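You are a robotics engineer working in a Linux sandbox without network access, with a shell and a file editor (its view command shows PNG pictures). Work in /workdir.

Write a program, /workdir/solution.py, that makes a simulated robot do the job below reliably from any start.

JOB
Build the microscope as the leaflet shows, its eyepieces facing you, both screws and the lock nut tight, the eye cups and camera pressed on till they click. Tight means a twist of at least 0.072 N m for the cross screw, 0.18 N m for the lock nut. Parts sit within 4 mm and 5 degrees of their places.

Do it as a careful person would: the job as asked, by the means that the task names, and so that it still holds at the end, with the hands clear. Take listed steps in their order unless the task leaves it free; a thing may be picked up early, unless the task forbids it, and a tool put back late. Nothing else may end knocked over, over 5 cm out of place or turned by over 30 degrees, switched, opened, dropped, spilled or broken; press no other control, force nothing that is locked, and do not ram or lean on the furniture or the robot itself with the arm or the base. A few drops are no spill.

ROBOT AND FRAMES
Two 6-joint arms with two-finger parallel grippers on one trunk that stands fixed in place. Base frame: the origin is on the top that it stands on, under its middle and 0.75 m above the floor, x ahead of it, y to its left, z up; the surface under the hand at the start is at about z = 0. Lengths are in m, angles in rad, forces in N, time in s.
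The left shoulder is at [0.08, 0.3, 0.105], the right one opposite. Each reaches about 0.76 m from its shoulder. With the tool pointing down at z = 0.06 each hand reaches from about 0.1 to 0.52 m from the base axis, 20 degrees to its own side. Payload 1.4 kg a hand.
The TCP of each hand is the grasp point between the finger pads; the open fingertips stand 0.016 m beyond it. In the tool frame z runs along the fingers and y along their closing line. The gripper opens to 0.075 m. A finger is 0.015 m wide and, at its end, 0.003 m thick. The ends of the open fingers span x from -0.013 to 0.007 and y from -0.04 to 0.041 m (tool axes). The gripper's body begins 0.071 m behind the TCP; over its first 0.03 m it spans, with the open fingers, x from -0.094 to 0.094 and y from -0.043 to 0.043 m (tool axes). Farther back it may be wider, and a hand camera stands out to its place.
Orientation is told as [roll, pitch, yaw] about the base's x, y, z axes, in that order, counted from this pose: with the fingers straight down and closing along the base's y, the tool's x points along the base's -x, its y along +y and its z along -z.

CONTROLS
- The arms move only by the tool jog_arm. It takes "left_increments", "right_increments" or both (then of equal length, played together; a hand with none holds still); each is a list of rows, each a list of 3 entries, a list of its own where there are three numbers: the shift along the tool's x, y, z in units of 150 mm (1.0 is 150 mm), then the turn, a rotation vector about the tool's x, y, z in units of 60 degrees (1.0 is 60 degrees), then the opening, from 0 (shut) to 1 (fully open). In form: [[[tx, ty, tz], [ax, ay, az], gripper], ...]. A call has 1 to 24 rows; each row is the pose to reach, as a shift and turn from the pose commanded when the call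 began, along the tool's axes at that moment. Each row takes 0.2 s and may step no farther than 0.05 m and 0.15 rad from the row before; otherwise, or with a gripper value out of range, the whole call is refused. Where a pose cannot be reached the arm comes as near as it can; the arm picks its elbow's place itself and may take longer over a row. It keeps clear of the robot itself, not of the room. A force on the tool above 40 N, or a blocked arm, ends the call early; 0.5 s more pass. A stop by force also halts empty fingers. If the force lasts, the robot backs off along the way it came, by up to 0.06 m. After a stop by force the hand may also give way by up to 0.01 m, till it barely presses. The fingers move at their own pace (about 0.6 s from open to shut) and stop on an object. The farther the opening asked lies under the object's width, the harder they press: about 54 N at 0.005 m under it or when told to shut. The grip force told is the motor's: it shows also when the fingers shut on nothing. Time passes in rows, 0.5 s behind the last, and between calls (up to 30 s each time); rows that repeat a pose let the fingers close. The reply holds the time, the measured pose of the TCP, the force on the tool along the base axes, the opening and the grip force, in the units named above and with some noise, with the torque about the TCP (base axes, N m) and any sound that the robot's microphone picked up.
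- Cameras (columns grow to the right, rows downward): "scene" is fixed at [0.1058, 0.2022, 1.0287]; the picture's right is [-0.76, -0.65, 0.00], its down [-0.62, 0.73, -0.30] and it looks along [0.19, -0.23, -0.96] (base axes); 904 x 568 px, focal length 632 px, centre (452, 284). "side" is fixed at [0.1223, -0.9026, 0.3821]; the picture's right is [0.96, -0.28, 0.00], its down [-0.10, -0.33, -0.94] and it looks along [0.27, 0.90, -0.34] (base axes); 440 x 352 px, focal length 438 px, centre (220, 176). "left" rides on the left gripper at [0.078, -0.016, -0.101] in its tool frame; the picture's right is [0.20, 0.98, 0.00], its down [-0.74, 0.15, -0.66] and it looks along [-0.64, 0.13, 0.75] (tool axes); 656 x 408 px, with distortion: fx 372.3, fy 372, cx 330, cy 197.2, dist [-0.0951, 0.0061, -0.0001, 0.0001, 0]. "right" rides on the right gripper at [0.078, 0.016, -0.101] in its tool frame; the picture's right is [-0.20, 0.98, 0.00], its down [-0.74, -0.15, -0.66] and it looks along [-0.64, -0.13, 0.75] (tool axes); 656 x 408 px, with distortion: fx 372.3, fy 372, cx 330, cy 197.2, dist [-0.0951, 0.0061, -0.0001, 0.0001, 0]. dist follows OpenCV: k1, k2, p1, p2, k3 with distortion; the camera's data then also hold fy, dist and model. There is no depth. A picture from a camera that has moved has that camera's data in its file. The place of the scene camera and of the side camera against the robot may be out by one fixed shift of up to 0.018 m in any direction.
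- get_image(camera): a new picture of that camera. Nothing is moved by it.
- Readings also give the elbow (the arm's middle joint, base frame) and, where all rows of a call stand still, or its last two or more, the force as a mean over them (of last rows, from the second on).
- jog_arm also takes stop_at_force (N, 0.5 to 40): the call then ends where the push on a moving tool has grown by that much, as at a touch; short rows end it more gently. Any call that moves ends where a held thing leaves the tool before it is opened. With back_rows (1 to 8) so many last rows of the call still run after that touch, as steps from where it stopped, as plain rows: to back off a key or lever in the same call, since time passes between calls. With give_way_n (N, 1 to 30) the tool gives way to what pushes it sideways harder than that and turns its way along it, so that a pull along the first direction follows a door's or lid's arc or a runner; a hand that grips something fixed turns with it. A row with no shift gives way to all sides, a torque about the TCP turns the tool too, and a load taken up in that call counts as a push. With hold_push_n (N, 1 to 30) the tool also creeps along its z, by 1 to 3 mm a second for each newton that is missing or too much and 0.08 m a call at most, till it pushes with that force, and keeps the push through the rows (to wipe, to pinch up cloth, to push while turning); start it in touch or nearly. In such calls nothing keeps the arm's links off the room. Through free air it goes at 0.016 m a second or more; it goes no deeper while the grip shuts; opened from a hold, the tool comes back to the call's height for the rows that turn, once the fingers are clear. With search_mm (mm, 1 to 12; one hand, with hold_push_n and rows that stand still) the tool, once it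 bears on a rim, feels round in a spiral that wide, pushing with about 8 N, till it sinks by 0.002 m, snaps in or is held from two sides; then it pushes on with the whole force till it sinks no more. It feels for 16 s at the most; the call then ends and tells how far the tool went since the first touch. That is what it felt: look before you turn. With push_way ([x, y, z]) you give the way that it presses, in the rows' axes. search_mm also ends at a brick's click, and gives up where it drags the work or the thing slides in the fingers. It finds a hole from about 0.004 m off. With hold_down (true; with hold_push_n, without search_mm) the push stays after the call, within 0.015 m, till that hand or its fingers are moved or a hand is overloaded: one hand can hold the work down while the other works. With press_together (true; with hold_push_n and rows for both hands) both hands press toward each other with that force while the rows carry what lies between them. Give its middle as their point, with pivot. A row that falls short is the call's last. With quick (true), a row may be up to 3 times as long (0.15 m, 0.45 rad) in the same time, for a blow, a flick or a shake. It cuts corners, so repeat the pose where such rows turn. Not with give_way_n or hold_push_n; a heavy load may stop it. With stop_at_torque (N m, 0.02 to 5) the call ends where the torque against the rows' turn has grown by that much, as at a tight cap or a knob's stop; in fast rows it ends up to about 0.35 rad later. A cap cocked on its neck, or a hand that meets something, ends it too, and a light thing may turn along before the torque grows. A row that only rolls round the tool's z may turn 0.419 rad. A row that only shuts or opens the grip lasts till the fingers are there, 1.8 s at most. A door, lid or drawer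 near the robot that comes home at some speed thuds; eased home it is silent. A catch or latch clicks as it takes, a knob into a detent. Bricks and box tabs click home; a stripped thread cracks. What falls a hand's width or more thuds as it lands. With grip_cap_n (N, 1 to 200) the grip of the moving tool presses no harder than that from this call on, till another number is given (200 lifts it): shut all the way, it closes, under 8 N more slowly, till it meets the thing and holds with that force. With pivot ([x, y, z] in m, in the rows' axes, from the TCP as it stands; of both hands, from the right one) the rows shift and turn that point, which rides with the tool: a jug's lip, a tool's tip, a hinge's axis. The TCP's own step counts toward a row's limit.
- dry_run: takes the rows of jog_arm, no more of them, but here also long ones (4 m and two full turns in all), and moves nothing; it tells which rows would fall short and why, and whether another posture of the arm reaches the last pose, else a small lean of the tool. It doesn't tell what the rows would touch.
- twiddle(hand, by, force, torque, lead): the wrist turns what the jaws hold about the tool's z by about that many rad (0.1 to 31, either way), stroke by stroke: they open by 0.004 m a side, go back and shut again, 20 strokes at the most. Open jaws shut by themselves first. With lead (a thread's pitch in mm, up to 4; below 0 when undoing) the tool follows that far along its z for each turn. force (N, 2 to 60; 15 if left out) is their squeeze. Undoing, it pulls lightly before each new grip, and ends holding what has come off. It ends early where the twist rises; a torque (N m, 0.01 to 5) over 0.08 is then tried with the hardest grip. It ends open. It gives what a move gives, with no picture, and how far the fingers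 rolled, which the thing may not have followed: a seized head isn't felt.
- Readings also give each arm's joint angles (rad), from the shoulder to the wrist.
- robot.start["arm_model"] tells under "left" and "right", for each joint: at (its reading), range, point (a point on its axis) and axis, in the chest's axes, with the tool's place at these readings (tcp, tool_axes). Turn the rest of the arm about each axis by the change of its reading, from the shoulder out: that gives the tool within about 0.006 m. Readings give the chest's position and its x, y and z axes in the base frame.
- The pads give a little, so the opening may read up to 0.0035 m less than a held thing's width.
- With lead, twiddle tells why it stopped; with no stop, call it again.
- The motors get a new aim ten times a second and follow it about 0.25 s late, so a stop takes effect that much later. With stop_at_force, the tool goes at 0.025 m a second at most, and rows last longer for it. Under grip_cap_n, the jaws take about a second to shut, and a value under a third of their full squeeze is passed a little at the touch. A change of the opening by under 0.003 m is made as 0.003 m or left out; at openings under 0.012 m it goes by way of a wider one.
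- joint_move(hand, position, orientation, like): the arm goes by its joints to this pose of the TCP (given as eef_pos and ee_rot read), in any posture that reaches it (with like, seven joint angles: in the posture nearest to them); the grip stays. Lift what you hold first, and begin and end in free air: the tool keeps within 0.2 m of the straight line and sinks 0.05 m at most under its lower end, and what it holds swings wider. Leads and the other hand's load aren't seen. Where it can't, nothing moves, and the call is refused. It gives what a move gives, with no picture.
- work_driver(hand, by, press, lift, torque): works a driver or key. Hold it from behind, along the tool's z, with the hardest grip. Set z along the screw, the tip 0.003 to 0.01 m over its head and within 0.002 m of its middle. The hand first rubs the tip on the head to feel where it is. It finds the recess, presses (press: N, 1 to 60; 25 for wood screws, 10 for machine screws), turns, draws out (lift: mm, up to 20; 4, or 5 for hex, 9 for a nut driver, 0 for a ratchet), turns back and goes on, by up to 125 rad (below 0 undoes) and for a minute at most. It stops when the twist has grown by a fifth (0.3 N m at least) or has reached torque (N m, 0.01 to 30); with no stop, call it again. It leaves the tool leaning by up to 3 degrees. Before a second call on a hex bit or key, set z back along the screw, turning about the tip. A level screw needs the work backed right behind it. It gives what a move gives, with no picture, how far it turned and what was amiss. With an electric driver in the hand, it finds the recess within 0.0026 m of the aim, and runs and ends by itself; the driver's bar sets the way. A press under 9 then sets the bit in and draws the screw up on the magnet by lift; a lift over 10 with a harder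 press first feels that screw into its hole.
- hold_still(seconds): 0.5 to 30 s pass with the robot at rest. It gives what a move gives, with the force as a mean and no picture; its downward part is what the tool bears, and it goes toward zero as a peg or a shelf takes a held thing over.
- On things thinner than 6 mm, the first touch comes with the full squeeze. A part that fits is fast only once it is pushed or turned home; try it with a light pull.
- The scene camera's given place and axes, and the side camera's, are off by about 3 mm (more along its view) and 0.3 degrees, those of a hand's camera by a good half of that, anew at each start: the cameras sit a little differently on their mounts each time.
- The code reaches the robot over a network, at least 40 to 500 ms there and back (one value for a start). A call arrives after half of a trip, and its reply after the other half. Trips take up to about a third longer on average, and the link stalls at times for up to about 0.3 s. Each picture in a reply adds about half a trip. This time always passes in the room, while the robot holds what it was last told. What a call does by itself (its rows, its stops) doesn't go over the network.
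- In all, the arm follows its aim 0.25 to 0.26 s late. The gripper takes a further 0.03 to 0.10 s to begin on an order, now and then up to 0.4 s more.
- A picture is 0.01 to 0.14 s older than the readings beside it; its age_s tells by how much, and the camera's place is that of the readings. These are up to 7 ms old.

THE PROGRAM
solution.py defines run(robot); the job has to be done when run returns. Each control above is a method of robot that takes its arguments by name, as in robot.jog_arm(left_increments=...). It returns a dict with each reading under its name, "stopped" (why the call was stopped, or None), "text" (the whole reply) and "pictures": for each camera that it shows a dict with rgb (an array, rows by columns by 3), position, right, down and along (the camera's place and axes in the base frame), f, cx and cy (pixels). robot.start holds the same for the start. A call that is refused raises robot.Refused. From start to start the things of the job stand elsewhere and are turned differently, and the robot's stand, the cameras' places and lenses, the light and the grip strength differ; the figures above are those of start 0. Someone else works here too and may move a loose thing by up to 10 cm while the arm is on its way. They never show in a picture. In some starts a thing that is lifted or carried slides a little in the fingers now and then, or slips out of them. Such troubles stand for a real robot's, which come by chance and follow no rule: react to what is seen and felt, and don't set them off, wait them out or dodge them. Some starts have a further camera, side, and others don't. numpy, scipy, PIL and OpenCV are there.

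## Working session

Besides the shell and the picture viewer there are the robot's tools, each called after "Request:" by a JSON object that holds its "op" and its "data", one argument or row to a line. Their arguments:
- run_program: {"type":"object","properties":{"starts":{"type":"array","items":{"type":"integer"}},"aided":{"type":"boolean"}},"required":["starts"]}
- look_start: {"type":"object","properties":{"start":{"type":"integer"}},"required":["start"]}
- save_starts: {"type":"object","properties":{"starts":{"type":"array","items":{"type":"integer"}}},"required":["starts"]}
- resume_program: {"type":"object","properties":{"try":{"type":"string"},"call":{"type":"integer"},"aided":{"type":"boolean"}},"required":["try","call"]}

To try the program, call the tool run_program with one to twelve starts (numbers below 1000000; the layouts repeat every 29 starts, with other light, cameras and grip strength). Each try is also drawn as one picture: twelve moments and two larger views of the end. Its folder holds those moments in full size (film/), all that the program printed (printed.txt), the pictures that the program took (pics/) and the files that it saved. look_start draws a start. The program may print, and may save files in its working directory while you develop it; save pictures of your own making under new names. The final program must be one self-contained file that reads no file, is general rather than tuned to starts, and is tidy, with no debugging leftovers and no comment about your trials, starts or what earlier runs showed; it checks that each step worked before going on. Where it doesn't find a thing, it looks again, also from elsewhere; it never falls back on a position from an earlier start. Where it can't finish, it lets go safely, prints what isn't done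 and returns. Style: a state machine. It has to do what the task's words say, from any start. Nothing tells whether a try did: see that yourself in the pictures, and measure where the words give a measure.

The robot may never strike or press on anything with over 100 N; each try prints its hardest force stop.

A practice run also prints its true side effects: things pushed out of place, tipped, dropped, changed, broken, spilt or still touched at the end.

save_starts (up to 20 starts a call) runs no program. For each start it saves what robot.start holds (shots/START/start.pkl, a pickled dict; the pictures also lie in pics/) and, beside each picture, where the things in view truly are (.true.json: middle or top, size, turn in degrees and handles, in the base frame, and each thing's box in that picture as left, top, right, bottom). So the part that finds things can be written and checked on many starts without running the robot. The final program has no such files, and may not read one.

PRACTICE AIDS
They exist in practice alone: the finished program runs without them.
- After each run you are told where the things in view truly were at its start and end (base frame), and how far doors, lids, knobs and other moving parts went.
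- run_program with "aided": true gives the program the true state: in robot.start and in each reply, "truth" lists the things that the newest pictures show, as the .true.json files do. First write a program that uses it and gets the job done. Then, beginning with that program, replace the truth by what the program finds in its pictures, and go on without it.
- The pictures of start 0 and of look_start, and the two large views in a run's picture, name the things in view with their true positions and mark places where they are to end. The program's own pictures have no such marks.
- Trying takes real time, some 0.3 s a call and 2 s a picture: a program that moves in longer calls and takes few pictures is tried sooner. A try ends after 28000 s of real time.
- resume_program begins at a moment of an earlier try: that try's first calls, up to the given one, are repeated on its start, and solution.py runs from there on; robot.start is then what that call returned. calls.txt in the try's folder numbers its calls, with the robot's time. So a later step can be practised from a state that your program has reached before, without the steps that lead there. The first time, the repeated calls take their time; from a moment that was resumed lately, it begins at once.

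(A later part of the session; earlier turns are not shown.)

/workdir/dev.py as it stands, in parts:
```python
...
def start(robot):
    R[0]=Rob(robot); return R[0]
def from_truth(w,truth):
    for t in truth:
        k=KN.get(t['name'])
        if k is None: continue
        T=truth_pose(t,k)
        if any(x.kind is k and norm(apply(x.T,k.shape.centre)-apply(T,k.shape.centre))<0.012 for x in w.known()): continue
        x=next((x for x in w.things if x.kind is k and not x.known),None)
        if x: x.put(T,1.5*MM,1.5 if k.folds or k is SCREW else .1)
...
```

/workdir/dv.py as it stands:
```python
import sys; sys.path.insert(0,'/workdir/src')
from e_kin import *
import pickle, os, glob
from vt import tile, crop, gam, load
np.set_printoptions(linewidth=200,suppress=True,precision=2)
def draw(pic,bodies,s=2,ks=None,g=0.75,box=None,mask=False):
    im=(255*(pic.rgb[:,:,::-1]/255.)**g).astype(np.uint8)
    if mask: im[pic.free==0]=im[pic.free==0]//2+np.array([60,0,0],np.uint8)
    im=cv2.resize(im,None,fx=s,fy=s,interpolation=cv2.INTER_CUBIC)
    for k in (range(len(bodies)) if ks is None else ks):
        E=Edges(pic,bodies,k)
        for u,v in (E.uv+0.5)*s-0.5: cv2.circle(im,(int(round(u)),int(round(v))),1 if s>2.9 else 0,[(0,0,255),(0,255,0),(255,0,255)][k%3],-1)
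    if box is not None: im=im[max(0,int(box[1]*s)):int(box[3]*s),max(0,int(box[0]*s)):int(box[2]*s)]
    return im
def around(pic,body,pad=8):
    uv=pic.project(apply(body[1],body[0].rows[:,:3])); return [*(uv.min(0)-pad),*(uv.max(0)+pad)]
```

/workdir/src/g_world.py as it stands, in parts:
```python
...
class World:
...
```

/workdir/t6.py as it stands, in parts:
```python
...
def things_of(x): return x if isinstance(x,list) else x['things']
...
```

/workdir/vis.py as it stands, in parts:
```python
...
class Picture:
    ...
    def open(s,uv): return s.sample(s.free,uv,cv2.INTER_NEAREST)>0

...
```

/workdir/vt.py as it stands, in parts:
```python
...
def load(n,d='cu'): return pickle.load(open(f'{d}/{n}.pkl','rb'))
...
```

```bash
cd /workdir; cat src/i_plan.py; cat t31.py
```

```text
from h_space import *
# ---------------------------------------------------------------------------------------------
# Choosing grips, and places on the table to change them.

STANDOFFS = (40 * MM, 55 * MM, 70 * MM)
BODY_GAP, JOINT_GAP = 4 * MM, 0.07
LOW_POINTS = np.array([(x * MM, y * MM, z * MM, 1) for x, z in ((7, 16), (-6, 16), (-94, -59), (90, -100)) for y in (3, -3)]).T


class Stance:
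    """A hand at a part: the part's pose, the grip, the way and length by which the open hand comes and goes, and its poses."""

    def __init__(self, hand, T, grip, way, standoff, opening, poses, cost):
        self.hand, self.T, self.grip, self.way, self.standoff, self.opening, self.poses = hand, T, grip, way, standoff, opening, poses
        self.cost = cost + grip.cost + 0.15 * (hand == "left")

    def against(self, thing):
        """The same stance, taken as a grip on this thing in its present pose."""
        stance = copy.copy(self)
        stance.grip, stance.T = self.grip.shifted(inv(thing.T) @ self.T @ self.grip.T), thing.T
        return stance


def cheapest(options):
    return sorted(filter(None, options), key=lambda option: option.cost)


@functools.lru_cache(None)
def sound_grips(kind):
    """The grips in which nothing but the pads meets the part."""
    def sound(grip):
        balls = moved(grip.T, hand_balls("right", grip.width + 2.5 * MM))
        d = kind.shape.distance(balls[:, :3]) - balls[:, 3] * (balls[:, 3] > 5 * MM)
        return d.min() > 0 and d[2 * len(FINGER):].min() > BODY_GAP
    return [grip for grip in kind.grips if sound(grip)]


class Planner:
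    """Plans the handling of one thing. The things in ignored count as taken away."""

    def __init__(self, world, thing, ignored=()):
        self.world, self.thing, self.kind = world, thing, thing.kind
        self.others = [(t.shape, t.T) for t in world.known() if t is not thing and t not in ignored]
        self.spaces = {hand: Space(world, hand, self.others, True) for hand in HANDS}
        self.grips = sound_grips(self.kind)

    def strain(self, hand, T):
        """What a tool pose costs the joints; infinite where they don't reach it."""
        q = self.world.tools[hand].rough_joints(T)
        room = joint_room(q)
        if room < JOINT_GAP or self.world.refuses(hand, q):
            return math.inf
        return 0.03 / room + 0.1 * abs(q[4]) + 0.05 * abs(q[5]) + 0.2 * max(1.1 - q[2], 0)

    def near(self, hand, T):
        return norm(apply(T, self.kind.shape.centre) - ROOT[hand]) < 0.76 + self.kind.shape.radius

    def crowding(self, hand, poses, opening, margin=-math.inf):
        """What the nearness of things costs along these tool poses; infinite where the hand meets one."""
        space, worst = self.spaces[hand], 0.0
        for T in poses:
            q = space.tool.rough_joints(T)
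            if joint_room(q) < JOINT_GAP - 0.03:
                return math.inf
            finger, body, _ = space.gaps(q, opening, T=T)
            if finger < max(self.kind.gap, margin) or body < max(BODY_GAP, margin):
                return math.inf
            worst = max(worst, 0.3 * MM / (finger - self.kind.gap + 0.8 * MM) + 3 * MM / body)
        return worst

    def allows(self, stance, poses):
        """Whether the open hand of a stance reaches these tool poses and has room there."""
        return all(self.strain(stance.hand, T) < math.inf for T in poses) and self.crowding(stance.hand, poses, stance.opening) < math.inf

    def reaches(self, hand, T, grip, rise):
        """The part's like poses in which a hand reaches a grip over the table, with the strain; the easiest first."""
        poses = T @ np.array(self.kind.turns)
        tips = (poses @ grip.T)[:, 2] @ (LOW_POINTS + np.outer((0, grip.width / 2, 0, 0), np.sign(LOW_POINTS[1])))
        found = []
        for P in poses[tips.min(1) > self.kind.gap - 0.5 * MM]:
            strain = self.strain(hand, P @ grip.T)
            if strain < math.inf:
                found.append((strain + self.strain(hand, pose(rise) @ P @ grip.T), P))
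        return sorted((option for option in found if option[0] < math.inf), key=lambda option: option[0])

    def stance(self, hand, T, grip, rise, options=None):
        """The best way to stand at the part in pose T, from where it can be raised by the vector rise."""
        for strain, P in options or self.reaches(hand, T, grip, rise):
            tool = P @ grip.T
            lifted = [pose(rise * s) @ tool for s in np.linspace(0, 1, int(norm(rise) / 0.02) + 2)]
            cost = self.crowding(hand, lifted, grip.width)
            for gape in (16 * MM, 7 * MM) if cost < math.inf else ():
                opening = min(grip.width + gape, 75 * MM)
                for way in (-tool[:3, 2], unit(UP - tool[:3, 2]), UP):
                    standoff, poses, coming = self.approach(hand, P, tool, way, opening)
                    if coming < math.inf:
                        return Stance(hand, P, grip, way, standoff, opening, lifted + poses, strain / 2 + max(cost, coming) + 2 * MM / gape)
        return None

    def approach(self, hand, P, tool, way, opening):
        """The length, poses and cost of a straight way from the part to where the open hand has room to arrive."""
        def gap(X):
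            balls = moved(inv(P) @ X, hand_balls(hand, opening))
            return (self.kind.shape.distance(balls[:, :3]) - balls[:, 3]).min()

        for standoff in STANDOFFS:
            poses = [pose(way * standoff * s) @ tool for s in (0, 0.3, 0.6, 1)]
            if gap(poses[-1]) > 11 * MM:
                cost = self.crowding(hand, poses, opening) if all(gap(X) > 1.5 * MM for X in poses[:-1]) else math.inf
                if cost == math.inf or self.crowding(hand, poses[-1:], opening, 7 * MM) < math.inf:
                    return standoff, poses, cost
        return 0.0, [], math.inf

    def picks(self, hand, T, grips, most, rise=UP * HOVER):
        """Up to so many stances from which the part in pose T can be lifted, the best first."""
        found = []
        reached = [(grip, self.reaches(hand, T, grip, rise)) for grip in grips if self.near(hand, T)]
        for grip, options in sorted((r for r in reached if r[1]), key=lambda r: r[0].cost + r[1][0][0] / 2):
            found += filter(None, [self.stance(hand, T, grip, rise, options)])
            if len(found) == most:
                break
        return cheapest(found)

    def all_picks(self):
        return cheapest(s for hand in HANDS for s in self.picks(hand, self.thing.T, self.grips, 8, self.thing.rise))

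    def in_place(self):
        """The stances at a part that is only to be turned or pressed where it sits."""
        return cheapest(s for hand in HANDS for s in self.picks(hand, self.thing.T, self.grips, 16, UP * MM))

    def blindness(self, stance, step):
        """How unsure the hand's camera leaves the end of a part that hangs over its seat."""
        T = stance.T @ shift(0, 0, step.depth - step.short + 4 * MM)
        tool, picture = T @ stance.grip.T, self.world.blank(stance.hand, stance.grip.width)
        back = inv(tool @ MOUNT[stance.hand])
        bodies = [(self.kind.shape, T)] + [(t.shape, t.T) for t in self.world.built()]
        seen, firmness = [(shape, back @ X) for shape, X in bodies], np.zeros((2, 6, 6))
        for k, (shape, X) in enumerate(seen):
            if picture.may_show(apply(X, shape.centre), shape.radius):
                edges = Edges(picture, seen, k)
                J = edges.jacobian(picture, X) @ adjoint(inv(bodies[k][1]) @ T)
                firmness[min(k, 1)] += (J.T * edges.weight * edges.plain) @ J * 0.2
        A = adjoint(inv(T) @ tool)
        priors = [A @ spread(metres, degrees) @ A.T for metres, degrees in ((1 * MM, 2), (2 * MM, 0.5))]
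        doubt = sum(np.linalg.inv(np.linalg.inv(P) + H) for P, H in zip(priors, firmness))
        return math.sqrt(doubt[0, 0] + doubt[1, 1])

    def fittings(self, hand, seat, step, grips):
        """The stances at which the part can be brought home to its seat, the best first."""
        rise = seat[:3, 2] * (step.depth - step.short + HOVER)
        found = list(filter(None, [self.stance(hand, seat @ shift(0, 0, step.short), grip, rise) for grip in grips if self.near(hand, seat)]))
        for stance in found:
            stance.blind = self.blindness(stance, step)
            stance.cost += stance.blind / MM
        return cheapest(found)

    def spots(self, near):
        """Free places on the table, the nearest to a point and the roomiest first."""
        size = min(self.kind.shape.high[:2] - self.kind.shape.centre[:2])
        points = self.world.table.clear_points(size + 0.015)
        balls = np.c_[points[:, :2], np.full(len(points), 0.08), np.zeros(len(points))]
        room = np.full(len(points), 0.09)
        for shape, T in self.others + OUT_OF_BOUNDS:
            for z in (0.004, 0.03):
                balls[:, 2] = z
                room = np.minimum(room, shape.distance(apply(inv(T), balls[:, :3])) + (0.0 if shape.high[2] > 0.03 else 0.01))
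        order = np.argsort(np.linalg.norm(points[:, :2] - near[:2], axis=1) - 3 * room)
        spots = []
        for p in points[order[room[order] > size + 0.02]]:
            if all(norm(p - other) > 0.035 for other in spots):
                spots.append(p)
        return spots

    def rests(self, spot):
        """The poses in which the part can stand on a spot with room round it."""
        count = 12 // (self.kind.folds or (1 if self.kind.rests[0][2, 2] < 0.9 else 12))
        centre = self.kind.shape.centre * (1, 1, 0)
        poses = [pose(spot) @ rz(k * math.pi / 6) @ self.kind.rests[0] @ pose(-centre) for k in range(count)]
        skin = np.c_[self.kind.skin, np.zeros(len(self.kind.skin))]
        return [T for T in poses if self.spaces["right"].distances(moved(shift(0, 0, 0.02) @ T, skin)).min() > 0.012
                and min(shape.distance(apply(inv(X) @ T, self.kind.skin)).min() for shape, X in self.others) > 0.012]

    def transfer(self, picks, spots, onward=()):
        """An errand that sets the part down on a spot, such that it can be taken from there for one of the onward stances."""
        for spot in spots[:60]:
            found = []
            for T in self.rests(spot):
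                puts = ((pick, self.stance(pick.hand, T, pick.grip, UP * HOVER)) for pick in picks)
                later = cheapest(s for hand in HANDS for s in self.picks(hand, T, [o.grip for o in onward if o.hand == hand], 1))
                pick, put = next((pair for pair in puts if pair[1]), (None, None)) if later or not onward else (None, None)
                if put:
                    found.append(Errand(self.thing, pick, put, False, sum(s.cost for s in later[:1])))
            if found:
                return cheapest(found)[0]
        return None


class Errand:
    """A thing to pick up, and the stance in which it is fitted or else set down."""

    def __init__(self, thing, pick, goal, fits, cost=0.0):
        self.thing, self.pick, self.goal, self.fits, self.cost = thing, pick, goal, fits, pick.cost + goal.cost + cost


class Fetching:
    """Chooses the next errand for a step: the fitting itself, a change of grip, or clearing something away."""

    def __init__(self, world, step, carrier):
        self.world, self.step, self.seat = world, step, carrier.T @ step.seat
        self.loose = world.movable()
        self.planners = [Planner(world, thing) for thing in self.loose if thing.kind is step.kind]

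    def fittings(self, planner):
        return cheapest(s for hand in HANDS for s in planner.fittings(hand, self.seat, self.step, planner.grips))

    def direct(self, planner, fittings):
        goals = {(s.hand, s.grip): s for s in fittings}
        return cheapest(Errand(planner.thing, pick, goals[hand, pick.grip], True) for hand in HANDS
                        for pick in planner.picks(hand, planner.thing.T, [s.grip for s in fittings if s.hand == hand], 6, planner.thing.rise))

    def regrip(self, planner, onward):
        spots = planner.spots((planner.thing.T[:3, 3] + self.world.base.T[:3, 3]) / 2)
        return cheapest([planner.transfer(planner.all_picks, spots, onward)] if planner.all_picks else [])

    def errand(self, choosy):
        """A choosy search changes the grip where that gives a clearly better fitting."""
        fittings = [self.fittings(planner) for planner in self.planners]
        if not any(fittings):
            return clearing(self.world, self.fittings(Planner(self.world, self.planners[0].thing, self.loose)))
        for slack in (0.6, math.inf) if choosy else (math.inf,):
            for way in (self.direct, self.regrip):
                found = cheapest(errand for planner, options in zip(self.planners, fittings) if options
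                                 for errand in way(planner, [s for s in options if s.cost < options[0].cost + slack]))
                if found:
                    return found[0]
        for planner in self.planners:
            errand = clearing(self.world, Planner(self.world, planner.thing, self.loose).all_picks, [planner.thing])
            if errand:
                return errand
        return None


def turning_stance(world, thing, angle):
    """A stance from which a part can be turned in its seat: at the part itself, or at an eye cup on it."""
    riders = [t for t in world.built() if t.parent is thing]
    later = Planner(world, thing, riders)
    for handle in [t for t in riders if t.kind is CUP] + [thing]:
        for stance in Planner(world, handle).in_place():
            stance = stance.against(thing)
            poses = [thing.T @ rz(angle * s) @ inv(thing.T) @ X for s in (0.5, 1.1) for X in stance.poses[-4::3]]
            if (handle is thing or abs(stance.grip.T[0, 1]) > 0.8) and later.allows(stance, poses):
                return stance
    return None


def clearing(world, stances, kept=(), depth=2):
    """An errand that takes a part out of the way of one of these stances."""
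    options = []
    for stance in stances:
        tool = world.tools[stance.hand]
        balls = np.vstack([tool.balls(tool.rough_joints(T), stance.opening) for T in stance.poses])
        things = [t for t in world.movable() if t not in kept and touches(t, balls, BODY_GAP)]
        if things:
            options.append((len(things) + 0.5 * stance.cost, things, balls))
    for _, things, balls in sorted(options, key=lambda option: option[0])[:4]:
        errand = removal(world, things, balls, kept, depth)
        if errand:
            return errand
    return None


def touches(thing, balls, gap):
    return (thing.shape.distance(apply(inv(thing.T), balls[:, :3])) - balls[:, 3]).min() < gap


def removal(world, things, balls, kept=(), depth=2):
    """An errand that moves one of these things to where it is clear of the balls, or that makes room for doing so."""
    for thing in things:
        planner, size = Planner(world, thing), thing.shape.radius + 0.02
        low = np.vstack([balls[balls[:, 2] - balls[:, 3] < thing.shape.high[2] + 0.02][::5], (*world.base.T[:3, 3], 0.15)])
        spots = [p for p in planner.spots(thing.T[:3, 3]) if (np.linalg.norm(low[:, :2] - p[:2], axis=1) - low[:, 3]).min() > size]
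        errand = planner.all_picks and planner.transfer(planner.all_picks, spots)
        if errand:
            return errand
    for thing in things if depth else ():
        errand = clearing(world, Planner(world, thing, world.movable()).all_picks, [*kept, thing], depth - 1)
        if errand:
            return errand
    return None
# why no errand: t31.py RUN n
from dev import *
job=restore(f'{rundir(sys.argv[1])}/ck/{sys.argv[2]}.pkl'); w=job.world; st=job.step
t0=time.time(); F=Fetching(w,st,job.carrier)
for P in F.planners:
    print(st.name,P.thing.T[:3,3].round(3),round(yaw_of(P.thing.T)/DEG),'grips',len(P.grips))
    f=F.fittings(P); print(' fit',len(f),*[desc(s) for s in f[:8]],sep=' | ')
    print(' picks',len(P.all_picks),*[desc(s) for s in P.all_picks[:6]],sep=' | ')
    print(' free picks',*[desc(s) for s in Planner(w,P.thing,F.loose).all_picks[:6]],sep=' | ')
e=F.errand(True); print(time.time()-t0, e and (e.thing.kind.name,e.fits,desc(e.pick),desc(e.goal),e.goal.T[:2,3]))
```

```bash
cd /workdir; for f in t6.py t1[0-9].py t2[0-9].py t3[0-9].py t4[0-9].py; do echo "$f: $(head -1 $f | cut -c1-130)"; done | grep '#'; cat src/h_space.py; python3 t31.py 59_9 256; python3 t31.py 59_14 177
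```

```text
t6.py: # offline feasibility of the fittings in every layout
t10.py: # camera poses by bundle adjustment, saved for the study of the arm's errors
t13.py: # replays the calibration looks through the filter
t16.py: # detection in the saved scene pictures
t17.py: # why a true thing is not found: t17.py kindname starts...
t18.py: # replay a run's survey with the present code, compare with truth: t18.py RUN_START... [-v]
t23.py: # picks of the screws at a checkpoint
t27.py: # swing plans in every layout
t30.py: # how each observation in a look moves the tool: t30.py RUN n
t31.py: # why no errand: t31.py RUN n
t33.py: # mean quality per kind over saved looks: t33.py out RUN:step ...
t34.py: # t34.py kind RUN:n ... : free fit of one thing, edges coloured by hit
t36.py: # worth of believed screws in logged looks
t37.py: # table smoothness map after replaying the survey's looks: t37.py RUN upto
t38.py: # first steps with the base unturned
t39.py: # facing plan offline
from h_find import *
# ---------------------------------------------------------------------------------------------
# Keeping clear of things, and paths round them.

FAR, ROOMY = 0.03, 0.014
OUT_OF_BOUNDS = [(TRUNK, np.eye(4)), (STAND, np.eye(4))] + [(FOOT_ZONE, shift(x, y, 0)) for x, y, _ in ROOT.values()]
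PARK = {"right": np.array([-1.2, -0.3, 1.6, 1.0, 0, 0]), "left": np.array([1.2, -0.3, 1.6, 1.0, 0, 0])}


class Space:
    """What one arm has to keep clear of: the table up to a floor, these (shape, pose) pairs and the other arm."""

    def __init__(self, world, hand, bodies, parked=False, floor=0.0):
        self.tool, other = world.tools[hand], world.tools[OTHER[hand]]
        self.table, self.floor, self.rng = world.table, floor, world.rng
        frames = other.frames(PARK[other.hand] if parked else other.q)
        self.other = np.vstack([arm_balls(frames), [*apply(frames[5], (-0.02, 0, -0.07)), 0.11]])
        self.bodies = [(shape, inv(T)) for shape, T in [*bodies, *OUT_OF_BOUNDS]]
        self.centres = np.array([apply(inv(back), shape.centre) for shape, back in self.bodies])
        self.radii = np.array([shape.radius for shape, _ in self.bodies])

    def distances(self, balls, count=None):
        """How far each ball is from the first count bodies, up to FAR."""
        P, r = balls[:, :3], balls[:, 3]
        d = np.minimum(self.table.distances(P) - r, FAR)
        middle = (P.min(0) + P.max(0)) / 2
        reach = (np.linalg.norm(P - middle, axis=1) + r).max() + FAR
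        for k in np.flatnonzero((np.linalg.norm(self.centres - middle, axis=1) < self.radii + reach)[:count]):
            shape, back = self.bodies[k]
            outside = np.maximum(np.abs(apply(back, P) - shape.centre) - (shape.high - shape.centre), 0)
            j = np.flatnonzero(np.sqrt((outside * outside).sum(1)) - r < d)
            if len(j):
                d[j] = np.minimum(d[j], shape.distance(apply(back, P[j])) - r[j])
        for *centre, radius in self.other[np.linalg.norm(self.other[:, :3] - middle, axis=1) < self.other[:, 3] + reach]:
            d = np.minimum(d, np.linalg.norm(P - centre, axis=1) - r - radius - 0.01)
        return d

    def gaps(self, q, opening, load=None, T=None):
        """The clearance of the fingers with their load, that of the rest of the arm, and the height over the floor."""
        frames = self.tool.frames(q)
        balls = hand_balls(self.tool.hand, opening)
        if load is not None:
            balls = np.vstack([np.c_[load, np.zeros(len(load))], balls])
        balls = moved(frames[5] if T is None else T, balls)
        d, n = self.distances(balls), len(PALM[self.tool.hand])
        arm = arm_balls(frames)
        hand = moved(frames[5], PALM[self.tool.hand][-7:])
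        own = np.linalg.norm(hand[:, None, :3] - arm[:8, :3], axis=2) - hand[:, 3:] - arm[:8, 3] + 0.01
        stretch = frames[0][:3, 0] @ (frames[4][:3, 3] - frames[0][:3, 3]) - 0.04
        body = min(d[-n:].min(), self.distances(arm[2:], -2).min(), own.min(), stretch)
        return d[:-n].min(), body, (balls[:, 2] - balls[:, 3]).min() - self.floor

    def retreat(self, q, opening, load):
        """Joint steps along the shortest straight way out of a tight place. The tool tilts where a joint is at its end."""
        T, gaps = forward(self.tool.hand, q), np.array(self.gaps(q, opening, load))
        low, high, found = np.minimum(q, JOINT_LOW + 0.05), np.maximum(q, JOINT_HIGH - 0.05), []
        for way in (-T[:3, 2], unit(UP - T[:3, 2]), UP, unit(-T[:3, 2] * (1, 1, 0))) if gaps[:2].min() < ROOMY else ():
            steps = [q]
            while len(steps) < 15:
                p, X = steps[-1], pose(way * 0.012 * len(steps)) @ T
                for _ in range(3):
                    J, error = joint_motions(self.tool.hand, p), twist(inv(forward(self.tool.hand, p)) @ X)
                    scale = np.array([1, 1, 1, 0.05, 0.05, 0.05])
                    step = np.linalg.lstsq(J * scale[:, None], error * scale, rcond=None)[0]
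                    J[:, (p + step < low) | (p + step > high)] = 0
                    p = p + np.linalg.lstsq(J * scale[:, None], error * scale, rcond=None)[0]
                now = np.array(self.gaps(p, opening, load))
                if (now < np.minimum(gaps - 1.5 * MM, ROOMY)).any() or np.abs(p - steps[-1]).max() > 0.15 or joint_room(p) < 0:
                    break
                steps.append(p)
                if now[:2].min() > ROOMY:
                    found.append(steps[1:])
                    break
        return min(found, key=len, default=[])

    def path(self, start, goal, opening, load=None):
        """Joint waypoints from start to goal, or None."""
        direct = self.route(start, goal, opening, load, 0)
        if direct:
            return direct
        first, last = ([q] + self.retreat(q, opening, load) for q in (start, goal))
        middle = self.route(first[-1], last[-1], opening, load, 600)
        return middle and first[1:] + middle + last[-2::-1]

    def route(self, start, goal, opening, load, attempts):
        """Grows random trees from both ends till they meet. The room asked for grows with the distance from the ends."""
        ends = np.array([start, goal])
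        tight = np.array([self.gaps(q, opening, load) for q in ends]) - 0.5 * MM

        def free(q):
            away = np.abs(ends - q).max(1, keepdims=True)
            return (self.gaps(q, opening, load) >= np.minimum(tight + 0.04 * away, ROOMY).min(0)).all()

        def joined(a, b):
            n = int(np.abs(b - a) @ (0.5, 0.5, 0.4, 0.25, 0.2, 0.13) / 0.012) + 1
            return all(free(a + (b - a) * (k + 1) / n) for k in sorted(range(n), key=lambda k: -((k + 1) & -(k + 1))))

        if joined(start, goal):
            return [goal]
        rng, trees = self.rng, ([(start, None)], [(goal, None)])
        for attempt in range(attempts):
            side = attempt % 2
            here, there = (tree[rng.integers(len(tree))][0] for tree in (trees[side], trees[1 - side]))
            aim = here + (there - here) * rng.uniform(0, 0.7)
            aim = aim + rng.normal((0, -0.15, -0.1, -0.1, 0, 0), 0.08 + attempt / 400)
            aim, tips = np.clip(aim, JOINT_LOW + 0.08, JOINT_HIGH - 0.08), []
            for tree in (trees[side], trees[1 - side]):
                node = min(tree, key=lambda node: norm(node[0] - aim))
                if not joined(node[0], aim):
                    break
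                tips.append((aim, node))
                tree.append(tips[-1])
            if len(tips) == 2:
                first, second = (chain(tip) for tip in tips[::1 - 2 * side])
                points = first[::-1] + second[1:]
                kept = [0]
                while kept[-1] < len(points) - 1:
                    i = kept[-1]
                    kept.append(next(j for j in range(len(points) - 1, i, -1) if j == i + 1 or joined(points[i], points[j])))
                return [points[i] for i in kept[1:]]
        return None


def chain(node):
    return [node[0]] + (chain(node[1]) if node[1] else [])
right clip [ 0.01 -0.18 -0.  ] -94 grips 278
 fit | 107 | r c1.3 l20 w12 h-65^ z19 b0.7 | r c1.3 l10 w12 h-65^ z20 b0.7 | r c1.4 l0 w12 h74 z20 b0.8 | r c1.4 l0 w12 h74 z20 b0.8 | r c1.4 l10 w12 h115^ z20 b0.8 | r c1.4 l0 w12 h74 z26 b0.6 | r c1.4 l0 w12 h74 z26 b0.6 | r c1.5 l10 w12 h115 z20 b0.9
 picks | 0
 free picks
4.831085443496704 None
right clip [ 0.13 -0.34  0.  ] -28 grips 278
 fit | 104 | r c1.3 l20 w12 h-60^ z19 b0.7 | r c1.3 l10 w12 h-60^ z20 b0.7 | r c1.3 l0 w12 h-77 z20 b0.8 | r c1.3 l0 w12 h-77 z20 b0.8 | r c1.5 l0 w12 h-77 z26 b0.6 | r c1.5 l0 w12 h-77 z26 b0.6 | r c1.5 l10 w12 h120 z20 b0.9 | r c1.5 l10 w12 h29 z26 b0.7
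 picks | 0
 free picks
4.488576173782349 None
```

```bash
cd /workdir; cat t6.py | head -60; cat t38.py; cat t39.py; cat src/n_base.py
```

```text
# offline feasibility of the fittings in every layout
from dv import *
from i_plan import *
import json,time
KN={'microscope base':BASE,'stage disc':DISC,'stage clip':CLIP,'upright column':COLUMN,'long spacer':LONG,'ring lamp':LAMP,'short spacer':SHORT,'focus arm':FOCUS,'zoom barrel':BARREL,'binocular head':HEAD,'eyepiece':EYEPIECE,'camera tube':TUBE,'cross screw':SCREW,'lock nut':NUT,'eye cup':CUP,'camera':CAMERA}
def truth_pose(t,kind):
    sh=kind.shape; R=rz(t['yaw']*DEG)
    if kind is SCREW: return shift(*t['centre'][:2],0)@R@rz(math.pi)@mm(-9,0,0)@SCREW.rests[0]
    return shift(*t['centre'][:2],0)@R@shift(-sh.centre[0],-sh.centre[1],0)
def things_of(x): return x if isinstance(x,list) else x['things']
LEAF=Shape([Solid(WHITE,(0,320),box=(30,440),frame=mm(15,0,0)@ry(30*DEG))],30)
def world(s):
    st=pickle.load(open(f'shots/{s}/start.pkl','rb')); w=World(st)
    for t in things_of(json.load(open(f'shots/{s}/pics/000_scene.true.json'))):
        k=KN.get(t['name'])
        if k: next(x for x in w.things if x.kind is k and not x.known).put(truth_pose(t,k),1e-3,1)
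    b=w.base.T; w.things[-1].put(shift(max(.525,b[0,3]+.125),b[1,3]-.02,0),5e-3,1)
    return w
def desc(s): 
    T=s.T@s.grip.T; return f"{s.hand[0]} c{s.cost:.1f} l{s.grip.lean} w{s.grip.width*1e3:.0f} h{math.degrees(math.atan2(T[1,2],T[0,2])):.0f}{'^' if T[2,0]>0.05 else ''} z{s.grip.T[2,3]*1e3:.0f}"+(f" b{s.blind*1e3:.1f}" if hasattr(s,'blind') else '')
if __name__=='__main__':
  for s in map(int,sys.argv[1:]):
    w=world(s); b=w.base.T
    if abs(yaw_of(b)/DEG+90)>30: w.base.put(shift(*b[:3,3])@rz(-90*DEG),1e-3,1)
    print('start',s,w.base.T[:2,3],yaw_of(w.base.T)/DEG)
    for t in w.things[1:]: t.known=False
    built={'base':w.base}
    for step,t in zip(STEPS,w.things[1:]):
        t0=time.time(); P=Planner(w,t); seat=built[step.carrier].T@step.seat
        F=P.fittings('right',seat,step,P.grips); FL=P.fittings('left',seat,step,P.grips)
        print(f'  {step.name:15s} {len(P.grips):3d} {len(F):3d} {time.time()-t0:.1f}s',' | '.join(desc(f) for f in F[:3]),' L:',*[desc(f) for f in FL[:1]])
        t.put(seat,1e-3,1); t.attach(built[step.carrier]); built[step.name]=t
# first steps with the base unturned
from dev import *
from t6 import world
for s in map(int,sys.argv[1:]):
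    w=world(s); print('start',s,w.base.T[:2,3],yaw_of(w.base.T)/DEG)
    for t in w.things[1:-2]: t.known=False
    built={'base':w.base}
    class H: world=w
    for step,t in list(zip(STEPS,w.things[1:]))[:6]:
        P=Planner(w,t); seat=built[step.carrier].T@step.seat
        F=P.fittings('right',seat,step,P.grips); FL=P.fittings('left',seat,step,P.grips)
        t.put(seat,1e-3,1); t.attach(built[step.carrier]); built[step.name]=t
        sw=step.thread and Turning(H,step,w.base,t).plan()
        print(f'  {step.name:12s} {len(F):3d}',' | '.join(desc(f) for f in F[:2]),' L:',*[desc(f) for f in FL[:1]], sw and (sw.hand,round(sw.size/DEG),round(sw.lean/DEG)))
# facing plan offline
from dev import *
from t6 import world
for s in map(int,sys.argv[1:]):
    w=world(s); print('start',s,w.base.T[:2,3],yaw_of(w.base.T)/DEG)
    for t in w.things[1:-2]: t.known=False
    built={'base':w.base}
    class H: world=w
    for step,t in list(zip(STEPS,w.things[1:]))[:5]:
        t.put(built[step.carrier].T@step.seat,1e-3,1); t.attach(built[step.carrier]); built[step.name]=t
    while abs(misheading(w.base))>16*DEG:
        t0=time.time(); F=Facing(H,built['column']); w.base.put(F.poses[F.count-1],1e-3,1); print('  ->',w.base.T[:2,3],yaw_of(w.base.T)/DEG,time.time()-t0)
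from m_turn import *
# ---------------------------------------------------------------------------------------------
# Turning the base on the table. The column, once screwed on, is the handle.

FACING_STEP = next(step for step in STEPS if step.name == "right screw")
BASE_RIM = np.array([(x, y, 12, 11) for x in np.linspace(-69.5, 69.5, 9) for y in np.linspace(-89.5, 89.5, 11)]) * MM


def misheading(base):
    """The turn that makes the base face the robot."""
    return (math.pi / 2 - yaw_of(base.T)) % (2 * math.pi) - math.pi


class Facing:
    LIFT = 7

    def __init__(self, hands, column):
        self.hands, self.world, self.base, self.column = hands, hands.world, hands.world.base, column
        self.loose = self.world.movable()
        self.planner = Planner(self.world, column, self.loose + self.world.built())
        options = [(self.cost(poses), poses) for poses in self.courses()]
        cost, self.poses = min(options, key=lambda option: option[0])
        self.stance, self.count = max(self.holds(), key=lambda hold: hold[1] + 0.05 * hold[0].grip.lean - hold[0].cost, default=(None, 0))
        note("facing", cost, len(self.poses), self.count, self.stance and desc(self.stance))
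        if cost == math.inf or self.count < min(4, len(self.poses)):
            raise Stuck("there is no room to turn the base")

    def courses(self):
        """Lists of poses by which the base first slides, then turns."""
        T, angle = self.base.T, misheading(self.base)
        for x in (0.32, 0.34, 0.36, np.clip(T[0, 3], 0.31, 0.37)):
            for dy in (0, -0.02, 0.02, -0.04, 0.04):
                way = np.array([x - T[0, 3], dy, 0])
                slid = [pose(way * s) @ T for s in np.linspace(0, 1, round(norm(way) / 0.01) + 1)]
                for turn in [angle] + [angle - math.copysign(2 * math.pi, angle)] * (abs(angle) > 2.5):
                    yield slid + [slid[-1] @ rz(a) for a in np.linspace(0, turn, int(abs(turn) / 0.08) + 2)[1:]]

    def swept(self, poses):
        return np.vstack([moved(T, BASE_RIM) for T in poses[::-2]])

    def cost(self, poses):
        balls = self.swept(poses)
        room = min(self.world.table.distances(balls[:, :3] + UP * 0.015).min() - 0.011,
                   *(shape.distance(apply(inv(T), balls[:, :3])).min() - 0.011 for shape, T in self.planner.others + ROBOT))
        return math.inf if room < 6 * MM else sum(touches(thing, balls, 0.012) for thing in self.loose) + 0.05 * len(poses) + 0.03 / room

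    def holds(self):
        """The stances at the column with nearly level fingers, each with the number of poses that the hand can follow."""
        near, back = Planner(self.world, self.column, self.loose), inv(self.base.T)

        def free(stance, T):
            return self.planner.allows(stance, [T @ back @ X for X in stance.poses[-4::3]])

        for hand in HANDS:
            for grip in (grip for grip in near.grips if grip.lean > 40 and grip.T[2, 3] < 0.1):
                for option in near.reaches(hand, self.column.T, grip, UP * MM):
                    stance = near.stance(hand, self.column.T, grip, UP * MM, [option])
                    if stance:
                        yield stance.against(self.column), next((k for k, T in enumerate(self.poses) if not free(stance, T)), len(self.poses))

    def clearing(self):
        """An errand that takes a part out of the way of the base or the hand, if one is in it."""
        tool, held = self.world.tools[self.stance.hand], self.column.local @ self.stance.grip.T
        balls = np.vstack([self.swept(self.poses)] + [tool.balls(tool.rough_joints(T @ held), self.stance.opening) for T in self.poses[:self.count:2]])
        things = [thing for thing in self.loose if touches(thing, balls, 0.01)]
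        errand = removal(self.world, things, balls)
        if things and not errand:
            raise Stuck("there is no room to turn the base")
        return errand

    def stroke(self):
        """Takes the base as far along its course as the hand can go, bearing a part of its weight."""
        base, seat = self.base, self.column.local
        arm = self.hands.seize(self.column, self.stance)
        self.column.reset(base, seat, self.column.play)
        held, way = inv(base.T) @ arm.tool.T, base.T[:3, :3].T @ self.stance.way
        poses = [between(A, B, s) for A, B in zip(self.poses, self.poses[1:self.count]) for s in (0.5, 1)]
        rows = [arm.command(T @ held, UP * min(2 + 2 * k, self.LIFT)) for k, T in enumerate(self.poses[:1] * 2 + poses)]
        arm.play(rows + rows[-1:])
        note("base turned", arm.tool.width, arm.force, np.array(arm.reply[arm.hand + "_wrist_torque"]), twist(inv(self.poses[self.count - 1] @ held) @ arm.tool.T))
        T = arm.tool.T @ inv(held)
        base.put(shift(*T[:2, 3], 0) @ rz(yaw_of(T)), 4 * MM, 4)
        arm.glide([base.T @ held] * 2)
        arm.grip(self.stance.opening)
        arm.glide([pose(base.T[:3, :3] @ way * self.stance.standoff) @ arm.tool.T], 8 * MM)
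        self.hands.look(arm.hand)
        view = self.hands.inspect(base.T[:3, 3], lambda ray: ray[2], arm.hand, (0.3, 0.35, 0.26))
        if not view.shows(base):
            self.world.seek(view, base, self.poses[:self.count], base.nudged())
        if not view.shows(base):
            raise Lost(base)
```

```bash
cd /workdir; cat > t50.py <<'E'
# offline plan of the whole job in a layout: t50.py starts...
from dev import *
import glob,json,sys
def full_world(s):
    st=pickle.load(open(f'shots/{s}/start.pkl','rb')); w=World(st)
    for s2 in (s,s+29):
        for f in glob.glob(f'shots/{s2}/pics/*.true.json'): from_truth(w,things_of(json.load(open(f))))
    for f in glob.glob('runs/*_start*/ck'):
        pass
    return w,st
if __name__=='__main__':
    for s in range(29):
        w,st=full_world(s); print(s,[t.kind.name for t in w.things if not t.known])
E
python3 t50.py; cat src/g_world.py
```

```text
0 ['eye cup', 'camera', 'wooden block', 'leaflet', 'leaflet']
1 ['lock nut', 'eye cup', 'eye cup', 'camera', 'wooden block', 'leaflet', 'leaflet']
2 ['lock nut', 'eye cup', 'eye cup', 'camera', 'wooden block', 'leaflet', 'leaflet']
3 ['lock nut', 'eye cup', 'eye cup', 'camera', 'wooden block', 'leaflet', 'leaflet']
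4 ['lock nut', 'eye cup', 'eye cup', 'camera', 'wooden block', 'leaflet', 'leaflet']
5 ['lock nut', 'eye cup', 'eye cup', 'camera', 'wooden block', 'leaflet', 'leaflet']
6 ['lock nut', 'eye cup', 'eye cup', 'camera', 'wooden block', 'leaflet', 'leaflet']
7 ['lock nut', 'eye cup', 'eye cup', 'camera', 'wooden block', 'leaflet', 'leaflet']
8 ['lock nut', 'eye cup', 'eye cup', 'camera', 'wooden block', 'leaflet', 'leaflet']
9 ['lock nut', 'eye cup', 'eye cup', 'camera', 'wooden block', 'leaflet', 'leaflet']
10 ['lock nut', 'eye cup', 'eye cup', 'camera', 'wooden block', 'leaflet', 'leaflet']
11 ['lock nut', 'eye cup', 'eye cup', 'camera', 'wooden block', 'leaflet', 'leaflet']
12 ['screw', 'eye cup', 'eye cup', 'camera', 'wooden block', 'leaflet', 'leaflet']
13 ['lock nut', 'eye cup', 'eye cup', 'camera', 'wooden block', 'leaflet', 'leaflet']
14 ['lock nut', 'eye cup', 'eye cup', 'camera', 'wooden block', 'leaflet', 'leaflet']
15 ['lock nut', 'eye cup', 'eye cup', 'camera', 'wooden block', 'leaflet', 'leaflet']
16 ['lock nut', 'eye cup', 'eye cup', 'camera', 'wooden block', 'leaflet', 'leaflet']
17 ['lock nut', 'eye cup', 'eye cup', 'camera', 'wooden block', 'leaflet', 'leaflet']
18 ['lock nut', 'eye cup', 'eye cup', 'camera', 'wooden block', 'leaflet', 'leaflet']
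19 ['lock nut', 'eye cup', 'eye cup', 'camera', 'wooden block', 'leaflet', 'leaflet']
20 ['lock nut', 'eye cup', 'eye cup', 'camera', 'wooden block', 'leaflet', 'leaflet']
21 ['lock nut', 'eye cup', 'eye cup', 'camera', 'wooden block', 'leaflet', 'leaflet']
22 ['screw', 'eye cup', 'eye cup', 'camera', 'wooden block', 'leaflet', 'leaflet']
23 ['screw', 'screw', 'eye cup', 'camera', 'wooden block', 'leaflet', 'leaflet']
24 ['lock nut', 'eye cup', 'eye cup', 'camera', 'wooden block', 'leaflet', 'leaflet']
25 ['lock nut', 'eye cup', 'eye cup', 'camera', 'wooden block', 'leaflet', 'leaflet']
26 ['lock nut', 'eye cup', 'eye cup', 'camera', 'wooden block', 'leaflet', 'leaflet']
27 ['lock nut', 'eye cup', 'eye cup', 'camera', 'wooden block', 'leaflet', 'leaflet']
28 ['screw', 'eye cup', 'eye cup', 'camera', 'wooden block', 'leaflet', 'leaflet']
from f_belief import *
# ---------------------------------------------------------------------------------------------
# The things on the table, followed from picture to picture.

HOVER = 17 * MM
SEEN, LIKELY, SURE = 0.45, 1.3, 1.55


def on_table(T, metres, degrees):
    """The covariance of a thing that rests on the table and may slide and turn there."""
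    A = adjoint(inv(T) @ shift(T[0, 3], T[1, 3], 0))
    return A @ spread((metres, metres, 0.05 * MM), np.array([0.03, 0.03, degrees])) @ A.T


def loosely(shape, metres, degrees):
    """The covariance of a thing that may shift any way and turn about its middle."""
    A = adjoint(pose(shape.centre))
    return A @ spread(metres, degrees) @ A.T


class Thing(Frame):
    """A part or fixture.

    grain is the finest pixel size at which its kind has been checked and worth the best match found then.
    play is how it may move in its seat, and rise the way by which it comes free."""

    def __init__(self, belief, kind):
        super().__init__(belief, None, np.eye(4), np.zeros((6, 6)))
        self.kind, self.shape, self.known, self.grain, self.worth = kind, kind.shape, False, math.inf, 0.0
        self.play, self.rise = np.zeros((6, 6)), UP * HOVER

    @property
    def loose(self):
        return self.parent is None and not any(getattr(other, "parent", None) is self for other in self.belief.members)

    @property
    def spins(self):
        return self.play[5, 5] > (2 * DEG) ** 2

    def spin(self):
        """The covariance of an unnoticed turn in its seat."""
        return np.diag(np.eye(6)[5] * self.play[5, 5])

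    def put(self, T, metres, degrees):
        self.reset(None, T, on_table(T, metres, degrees if self.kind.folds or T[2, 2] < 0.9 else 0.1))
        self.known, self.rise = True, UP * HOVER

    def relabel(self, T):
        """Takes a pose that leaves the thing alike as its pose."""
        A, P = adjoint(inv(T) @ self.T), self.belief.P
        self.local = self.local @ inv(self.T) @ T
        P[self.slot] = A @ P[self.slot]
        P[:, self.slot] = P[:, self.slot] @ A.T

    def nudged(self):
        """The covariance of an unnoticed push or slip."""
        if self.parent is None:
            return on_table(self.T, 5 * MM, 6 if self.kind.folds or self.T[2, 2] < 0.9 else 0.1)
        return loosely(self.shape, 3 * MM, np.array([4, 4, 6 if self.kind.folds else 0.1]))


class View:
    """A picture, the camera that took it, and how well each thing was seen in it."""

    def __init__(self, picture, camera):
        self.picture, self.camera = picture, camera
        self.quality, self.amount = {}, {}

    def shows(self, thing):
        return self.quality.get(thing, 0.0) > SEEN

    def lacks(self, thing, quality=SEEN):
        return thing in self.quality and self.amount[thing] > 20 and self.quality[thing] <= quality


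ROBOT = [(STAND, np.eye(4))] + [(ARM_FOOT, shift(x, y, 0)) for x, y, _ in ROOT.values()]


def note(*words):
    pass


def desc(stance):
    return ""


class Table:
    """A map of where the table has been seen bare, where something unknown lies on it, and how smooth it has looked."""

    CELL, CORNER, SIZE, CLUTTER = 5 * MM, np.array([-0.06, -0.9]), (160, 300), 0.028

    def __init__(self):
        self.points = np.c_[np.indices(self.SIZE).reshape(2, -1).T * self.CELL + self.CORNER, np.zeros(np.prod(self.SIZE))]
        self.bare, self.taken = np.zeros(self.SIZE, bool), np.zeros(self.SIZE, bool)
        self.room, self.smoothness = np.ones(self.SIZE), np.zeros(self.SIZE, int)

    def spacing(self, mask):
        return cv2.distanceTransform(mask.astype(np.uint8), cv2.DIST_L2, 5).clip(0, 200) * self.CELL

    def mark(self, bare, taken, marred, things):
        self.smoothness = np.clip(self.smoothness + np.where(marred, -2, bare).reshape(self.SIZE), -3, 1)
        named = np.zeros(self.SIZE, np.uint8)
        for thing in things:
            cells = (apply(thing.T, thing.kind.skin)[:, :2] - self.CORNER) / self.CELL
            cv2.fillConvexPoly(named, cv2.convexHull(np.round(cells[:, ::-1]).astype(np.int32)), 1)
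        self.bare |= bare.reshape(self.SIZE)
        self.taken = (self.taken | taken.reshape(self.SIZE)) & (self.spacing(named == 0) > 0.02)
        self.room = self.spacing(self.bare | ~self.taken)

    def distances(self, points):
        """How far points are from the table and from the unknown things on it."""
        i, j = np.clip(np.round((points[:, :2] - self.CORNER) / self.CELL).astype(int), 0, np.array(self.SIZE) - 1).T
        return np.minimum(points[:, 2], np.hypot(self.room[i, j], np.maximum(points[:, 2] - self.CLUTTER, 0)))

    def clear_points(self, radius):
        x, y, _ = self.points.T
        return self.points[(self.spacing(self.smoothness > 0).ravel() > radius) & (x > 0.05) & (x < 0.62)][::3]

    def shun(self, point):
        self.smoothness[(np.linalg.norm(self.points[:, :2] - point[:2], axis=1) < 0.02).reshape(self.SIZE)] = -3


class World:
    def __init__(self, start):
        self.belief = Belief()
        self.tools = {hand: Tool(self.belief, hand, inverse(hand, told_pose(start, hand))) for hand in HANDS}
        self.cameras = {hand: tool.camera for hand, tool in self.tools.items()}
        self.cameras["scene"] = Frame(self.belief, None, camera_pose(start["pictures"]["scene"]), spread(10 * MM, 0.5))
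        self.things = [Thing(self.belief, kind) for kind in [BASE, *(step.kind for step in STEPS), BLOCK, LEAFLET, LEAFLET]]
        self.base, self.table, self.refused, self.clicked = self.things[0], Table(), [], False
        self.mirages = []
        self.rng = np.random.default_rng(0)
        self.blanks = {hand: Picture(start["pictures"][hand]) for hand in HANDS}

    def listen(self, reply):
        self.clicked |= any(line.startswith("heard") and ("click" in line or "snap" in line) for line in reply["text"].splitlines())

    def refuses(self, hand, q):
        """Whether an attempt has failed at about these joint angles."""
        return any(hand == other and np.abs(q - p).max() < 0.2 for other, p in self.refused)

    def doubt_in(self, thing):
        """Gives up a thing's place. It will take a better match to find it there again."""
        thing.known = False
        self.mirages.append((thing.kind, thing.T[:3, 3]))

    def worth_needed(self, kind, T):
        count = sum(other is kind and norm(place - T[:3, 3]) < 0.02 for other, place in self.mirages)
        return min(LIKELY + count * (0.25 if kind is SCREW else 0.08), SURE)

    def doubtful(self):
        return [thing for thing in self.movable() if thing.worth < SURE]

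    def known(self):
        return [thing for thing in self.things if thing.known]

    def movable(self):
        return [thing for thing in self.known() if thing.loose and thing.kind.grips]

    def built(self):
        return [thing for thing in self.known() if thing is self.base or isinstance(thing.parent, Thing)]

    def may_hold(self, place):
        """Whether a place is near enough to the base for a part of its kit to lie there."""
        return abs(place[1] - self.base.T[1, 3]) < 0.52 if self.base.known else place[1] < 0.45

    def unknown_height(self):
        """How high the tallest part stands that has not been found."""
        return max([t.shape.high[2] for t in self.things[:-3] if not t.known], default=0.0)

    def hide_fingers(self, picture, hand, opening):
        for hull in finger_hulls(hand, opening):
            picture.cover(apply(inv(self.cameras[hand].local), hull), 4, picture.free)

    def blank(self, hand, opening):
        """A picture that only tells which part of a hand camera's view the fingers leave free."""
        picture = copy.copy(self.blanks[hand])
        picture.free = picture.free.copy()
        self.hide_fingers(picture, hand, opening)
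        return picture

    def view(self, data, name):
        """Makes a view of a camera's picture, with the robot masked out."""
        picture, camera = Picture(data), self.cameras[name]
        back = inv(camera.T)
        for hand, tool in self.tools.items():
            if hand == name:
                self.hide_fingers(picture, hand, tool.width)
            else:
                picture.cover_balls(moved(back, tool.balls(tool.q, tool.width)))
        return View(picture, camera)

    def fit(self, view, thing, extra=0.0):
        back = inv(view.camera.T)
        bodies = [(t.shape, t.T) for t in [thing] + [t for t in view.amount if t is not thing and t.known]] + ROBOT
        return Fit(view.picture, [(shape, back @ T) for shape, T in bodies], thing.doubt(view.camera) + extra)

    def observe(self, view, thing, steady=False):
        """Fits a thing to a view and corrects the belief by it. A steady thing is sought farther off only if it isn't seen."""
        best, tool = self.fit(view, thing), view.camera.parent
        view.amount[thing] = best.amount
        if best.amount < 6:
            return
        if best.solve().quality < (SEEN if steady else 0.7) and best.amount > 15 and not isinstance(thing.parent, Thing):
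            wide = self.fit(view, thing, thing.nudged()).solve()
            moves = best.edges.jacobian(view.picture, best.guess) @ (wide.x - best.x)
            if wide.quality > max(best.quality + 0.15, 0.7 if steady else 0.55) and np.abs(moves).max() > 2.5:
                note("  nudged", thing.kind.name, best.quality, wide.quality, wide.x)
                thing.loosen(thing.nudged())
                if tool and not any(view.shows(t) and t.parent is not tool for t in view.quality):
                    tool.loosen(6 * tool.wobble())
                best = wide
        view.quality[thing] = best.quality if best.misfit < 40 else 0.0
        if view.shows(thing):
            self.belief.observe(thing.against(view.camera)[1], *best.information())

    def seek(self, view, thing, poses, doubt):
        """Tries a thing that is seen badly at other poses against its parent."""
        local, found = thing.local, [(max(0.55, view.quality.get(thing, 0.0) + 0.15), None)]
        for thing.local in poses:
            fit = self.fit(view, thing, doubt)
            if fit.amount > 15:
                found.append((fit.solve().quality, thing.local @ nudge(fit.x)))
        quality, T = max(found, key=lambda f: f[0])
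        thing.local = local if T is None else T
        note("  sought", thing.kind.name, view.quality.get(thing), max([f[0] for f in found[1:]], default=0), twist(inv(local) @ thing.local))
        if T is not None:
            thing.loosen(doubt)
            self.observe(view, thing)

    def follow(self, view, steady=None):
        """Fits the known things to a view, the plainest first."""
        back = inv(view.camera.T)
        view.amount = {t: 0.0 for t in self.known() if view.picture.may_show(apply(back @ t.T, t.shape.centre), t.shape.radius)}
        amounts = {t: self.fit(view, t).amount * (3 if t.kind is BASE else 1) for t in view.amount if t.kind is not LEAFLET}
        for thing in sorted(amounts, key=lambda t: -amounts[t]):
            self.observe(view, thing, thing is steady)
        return view
```

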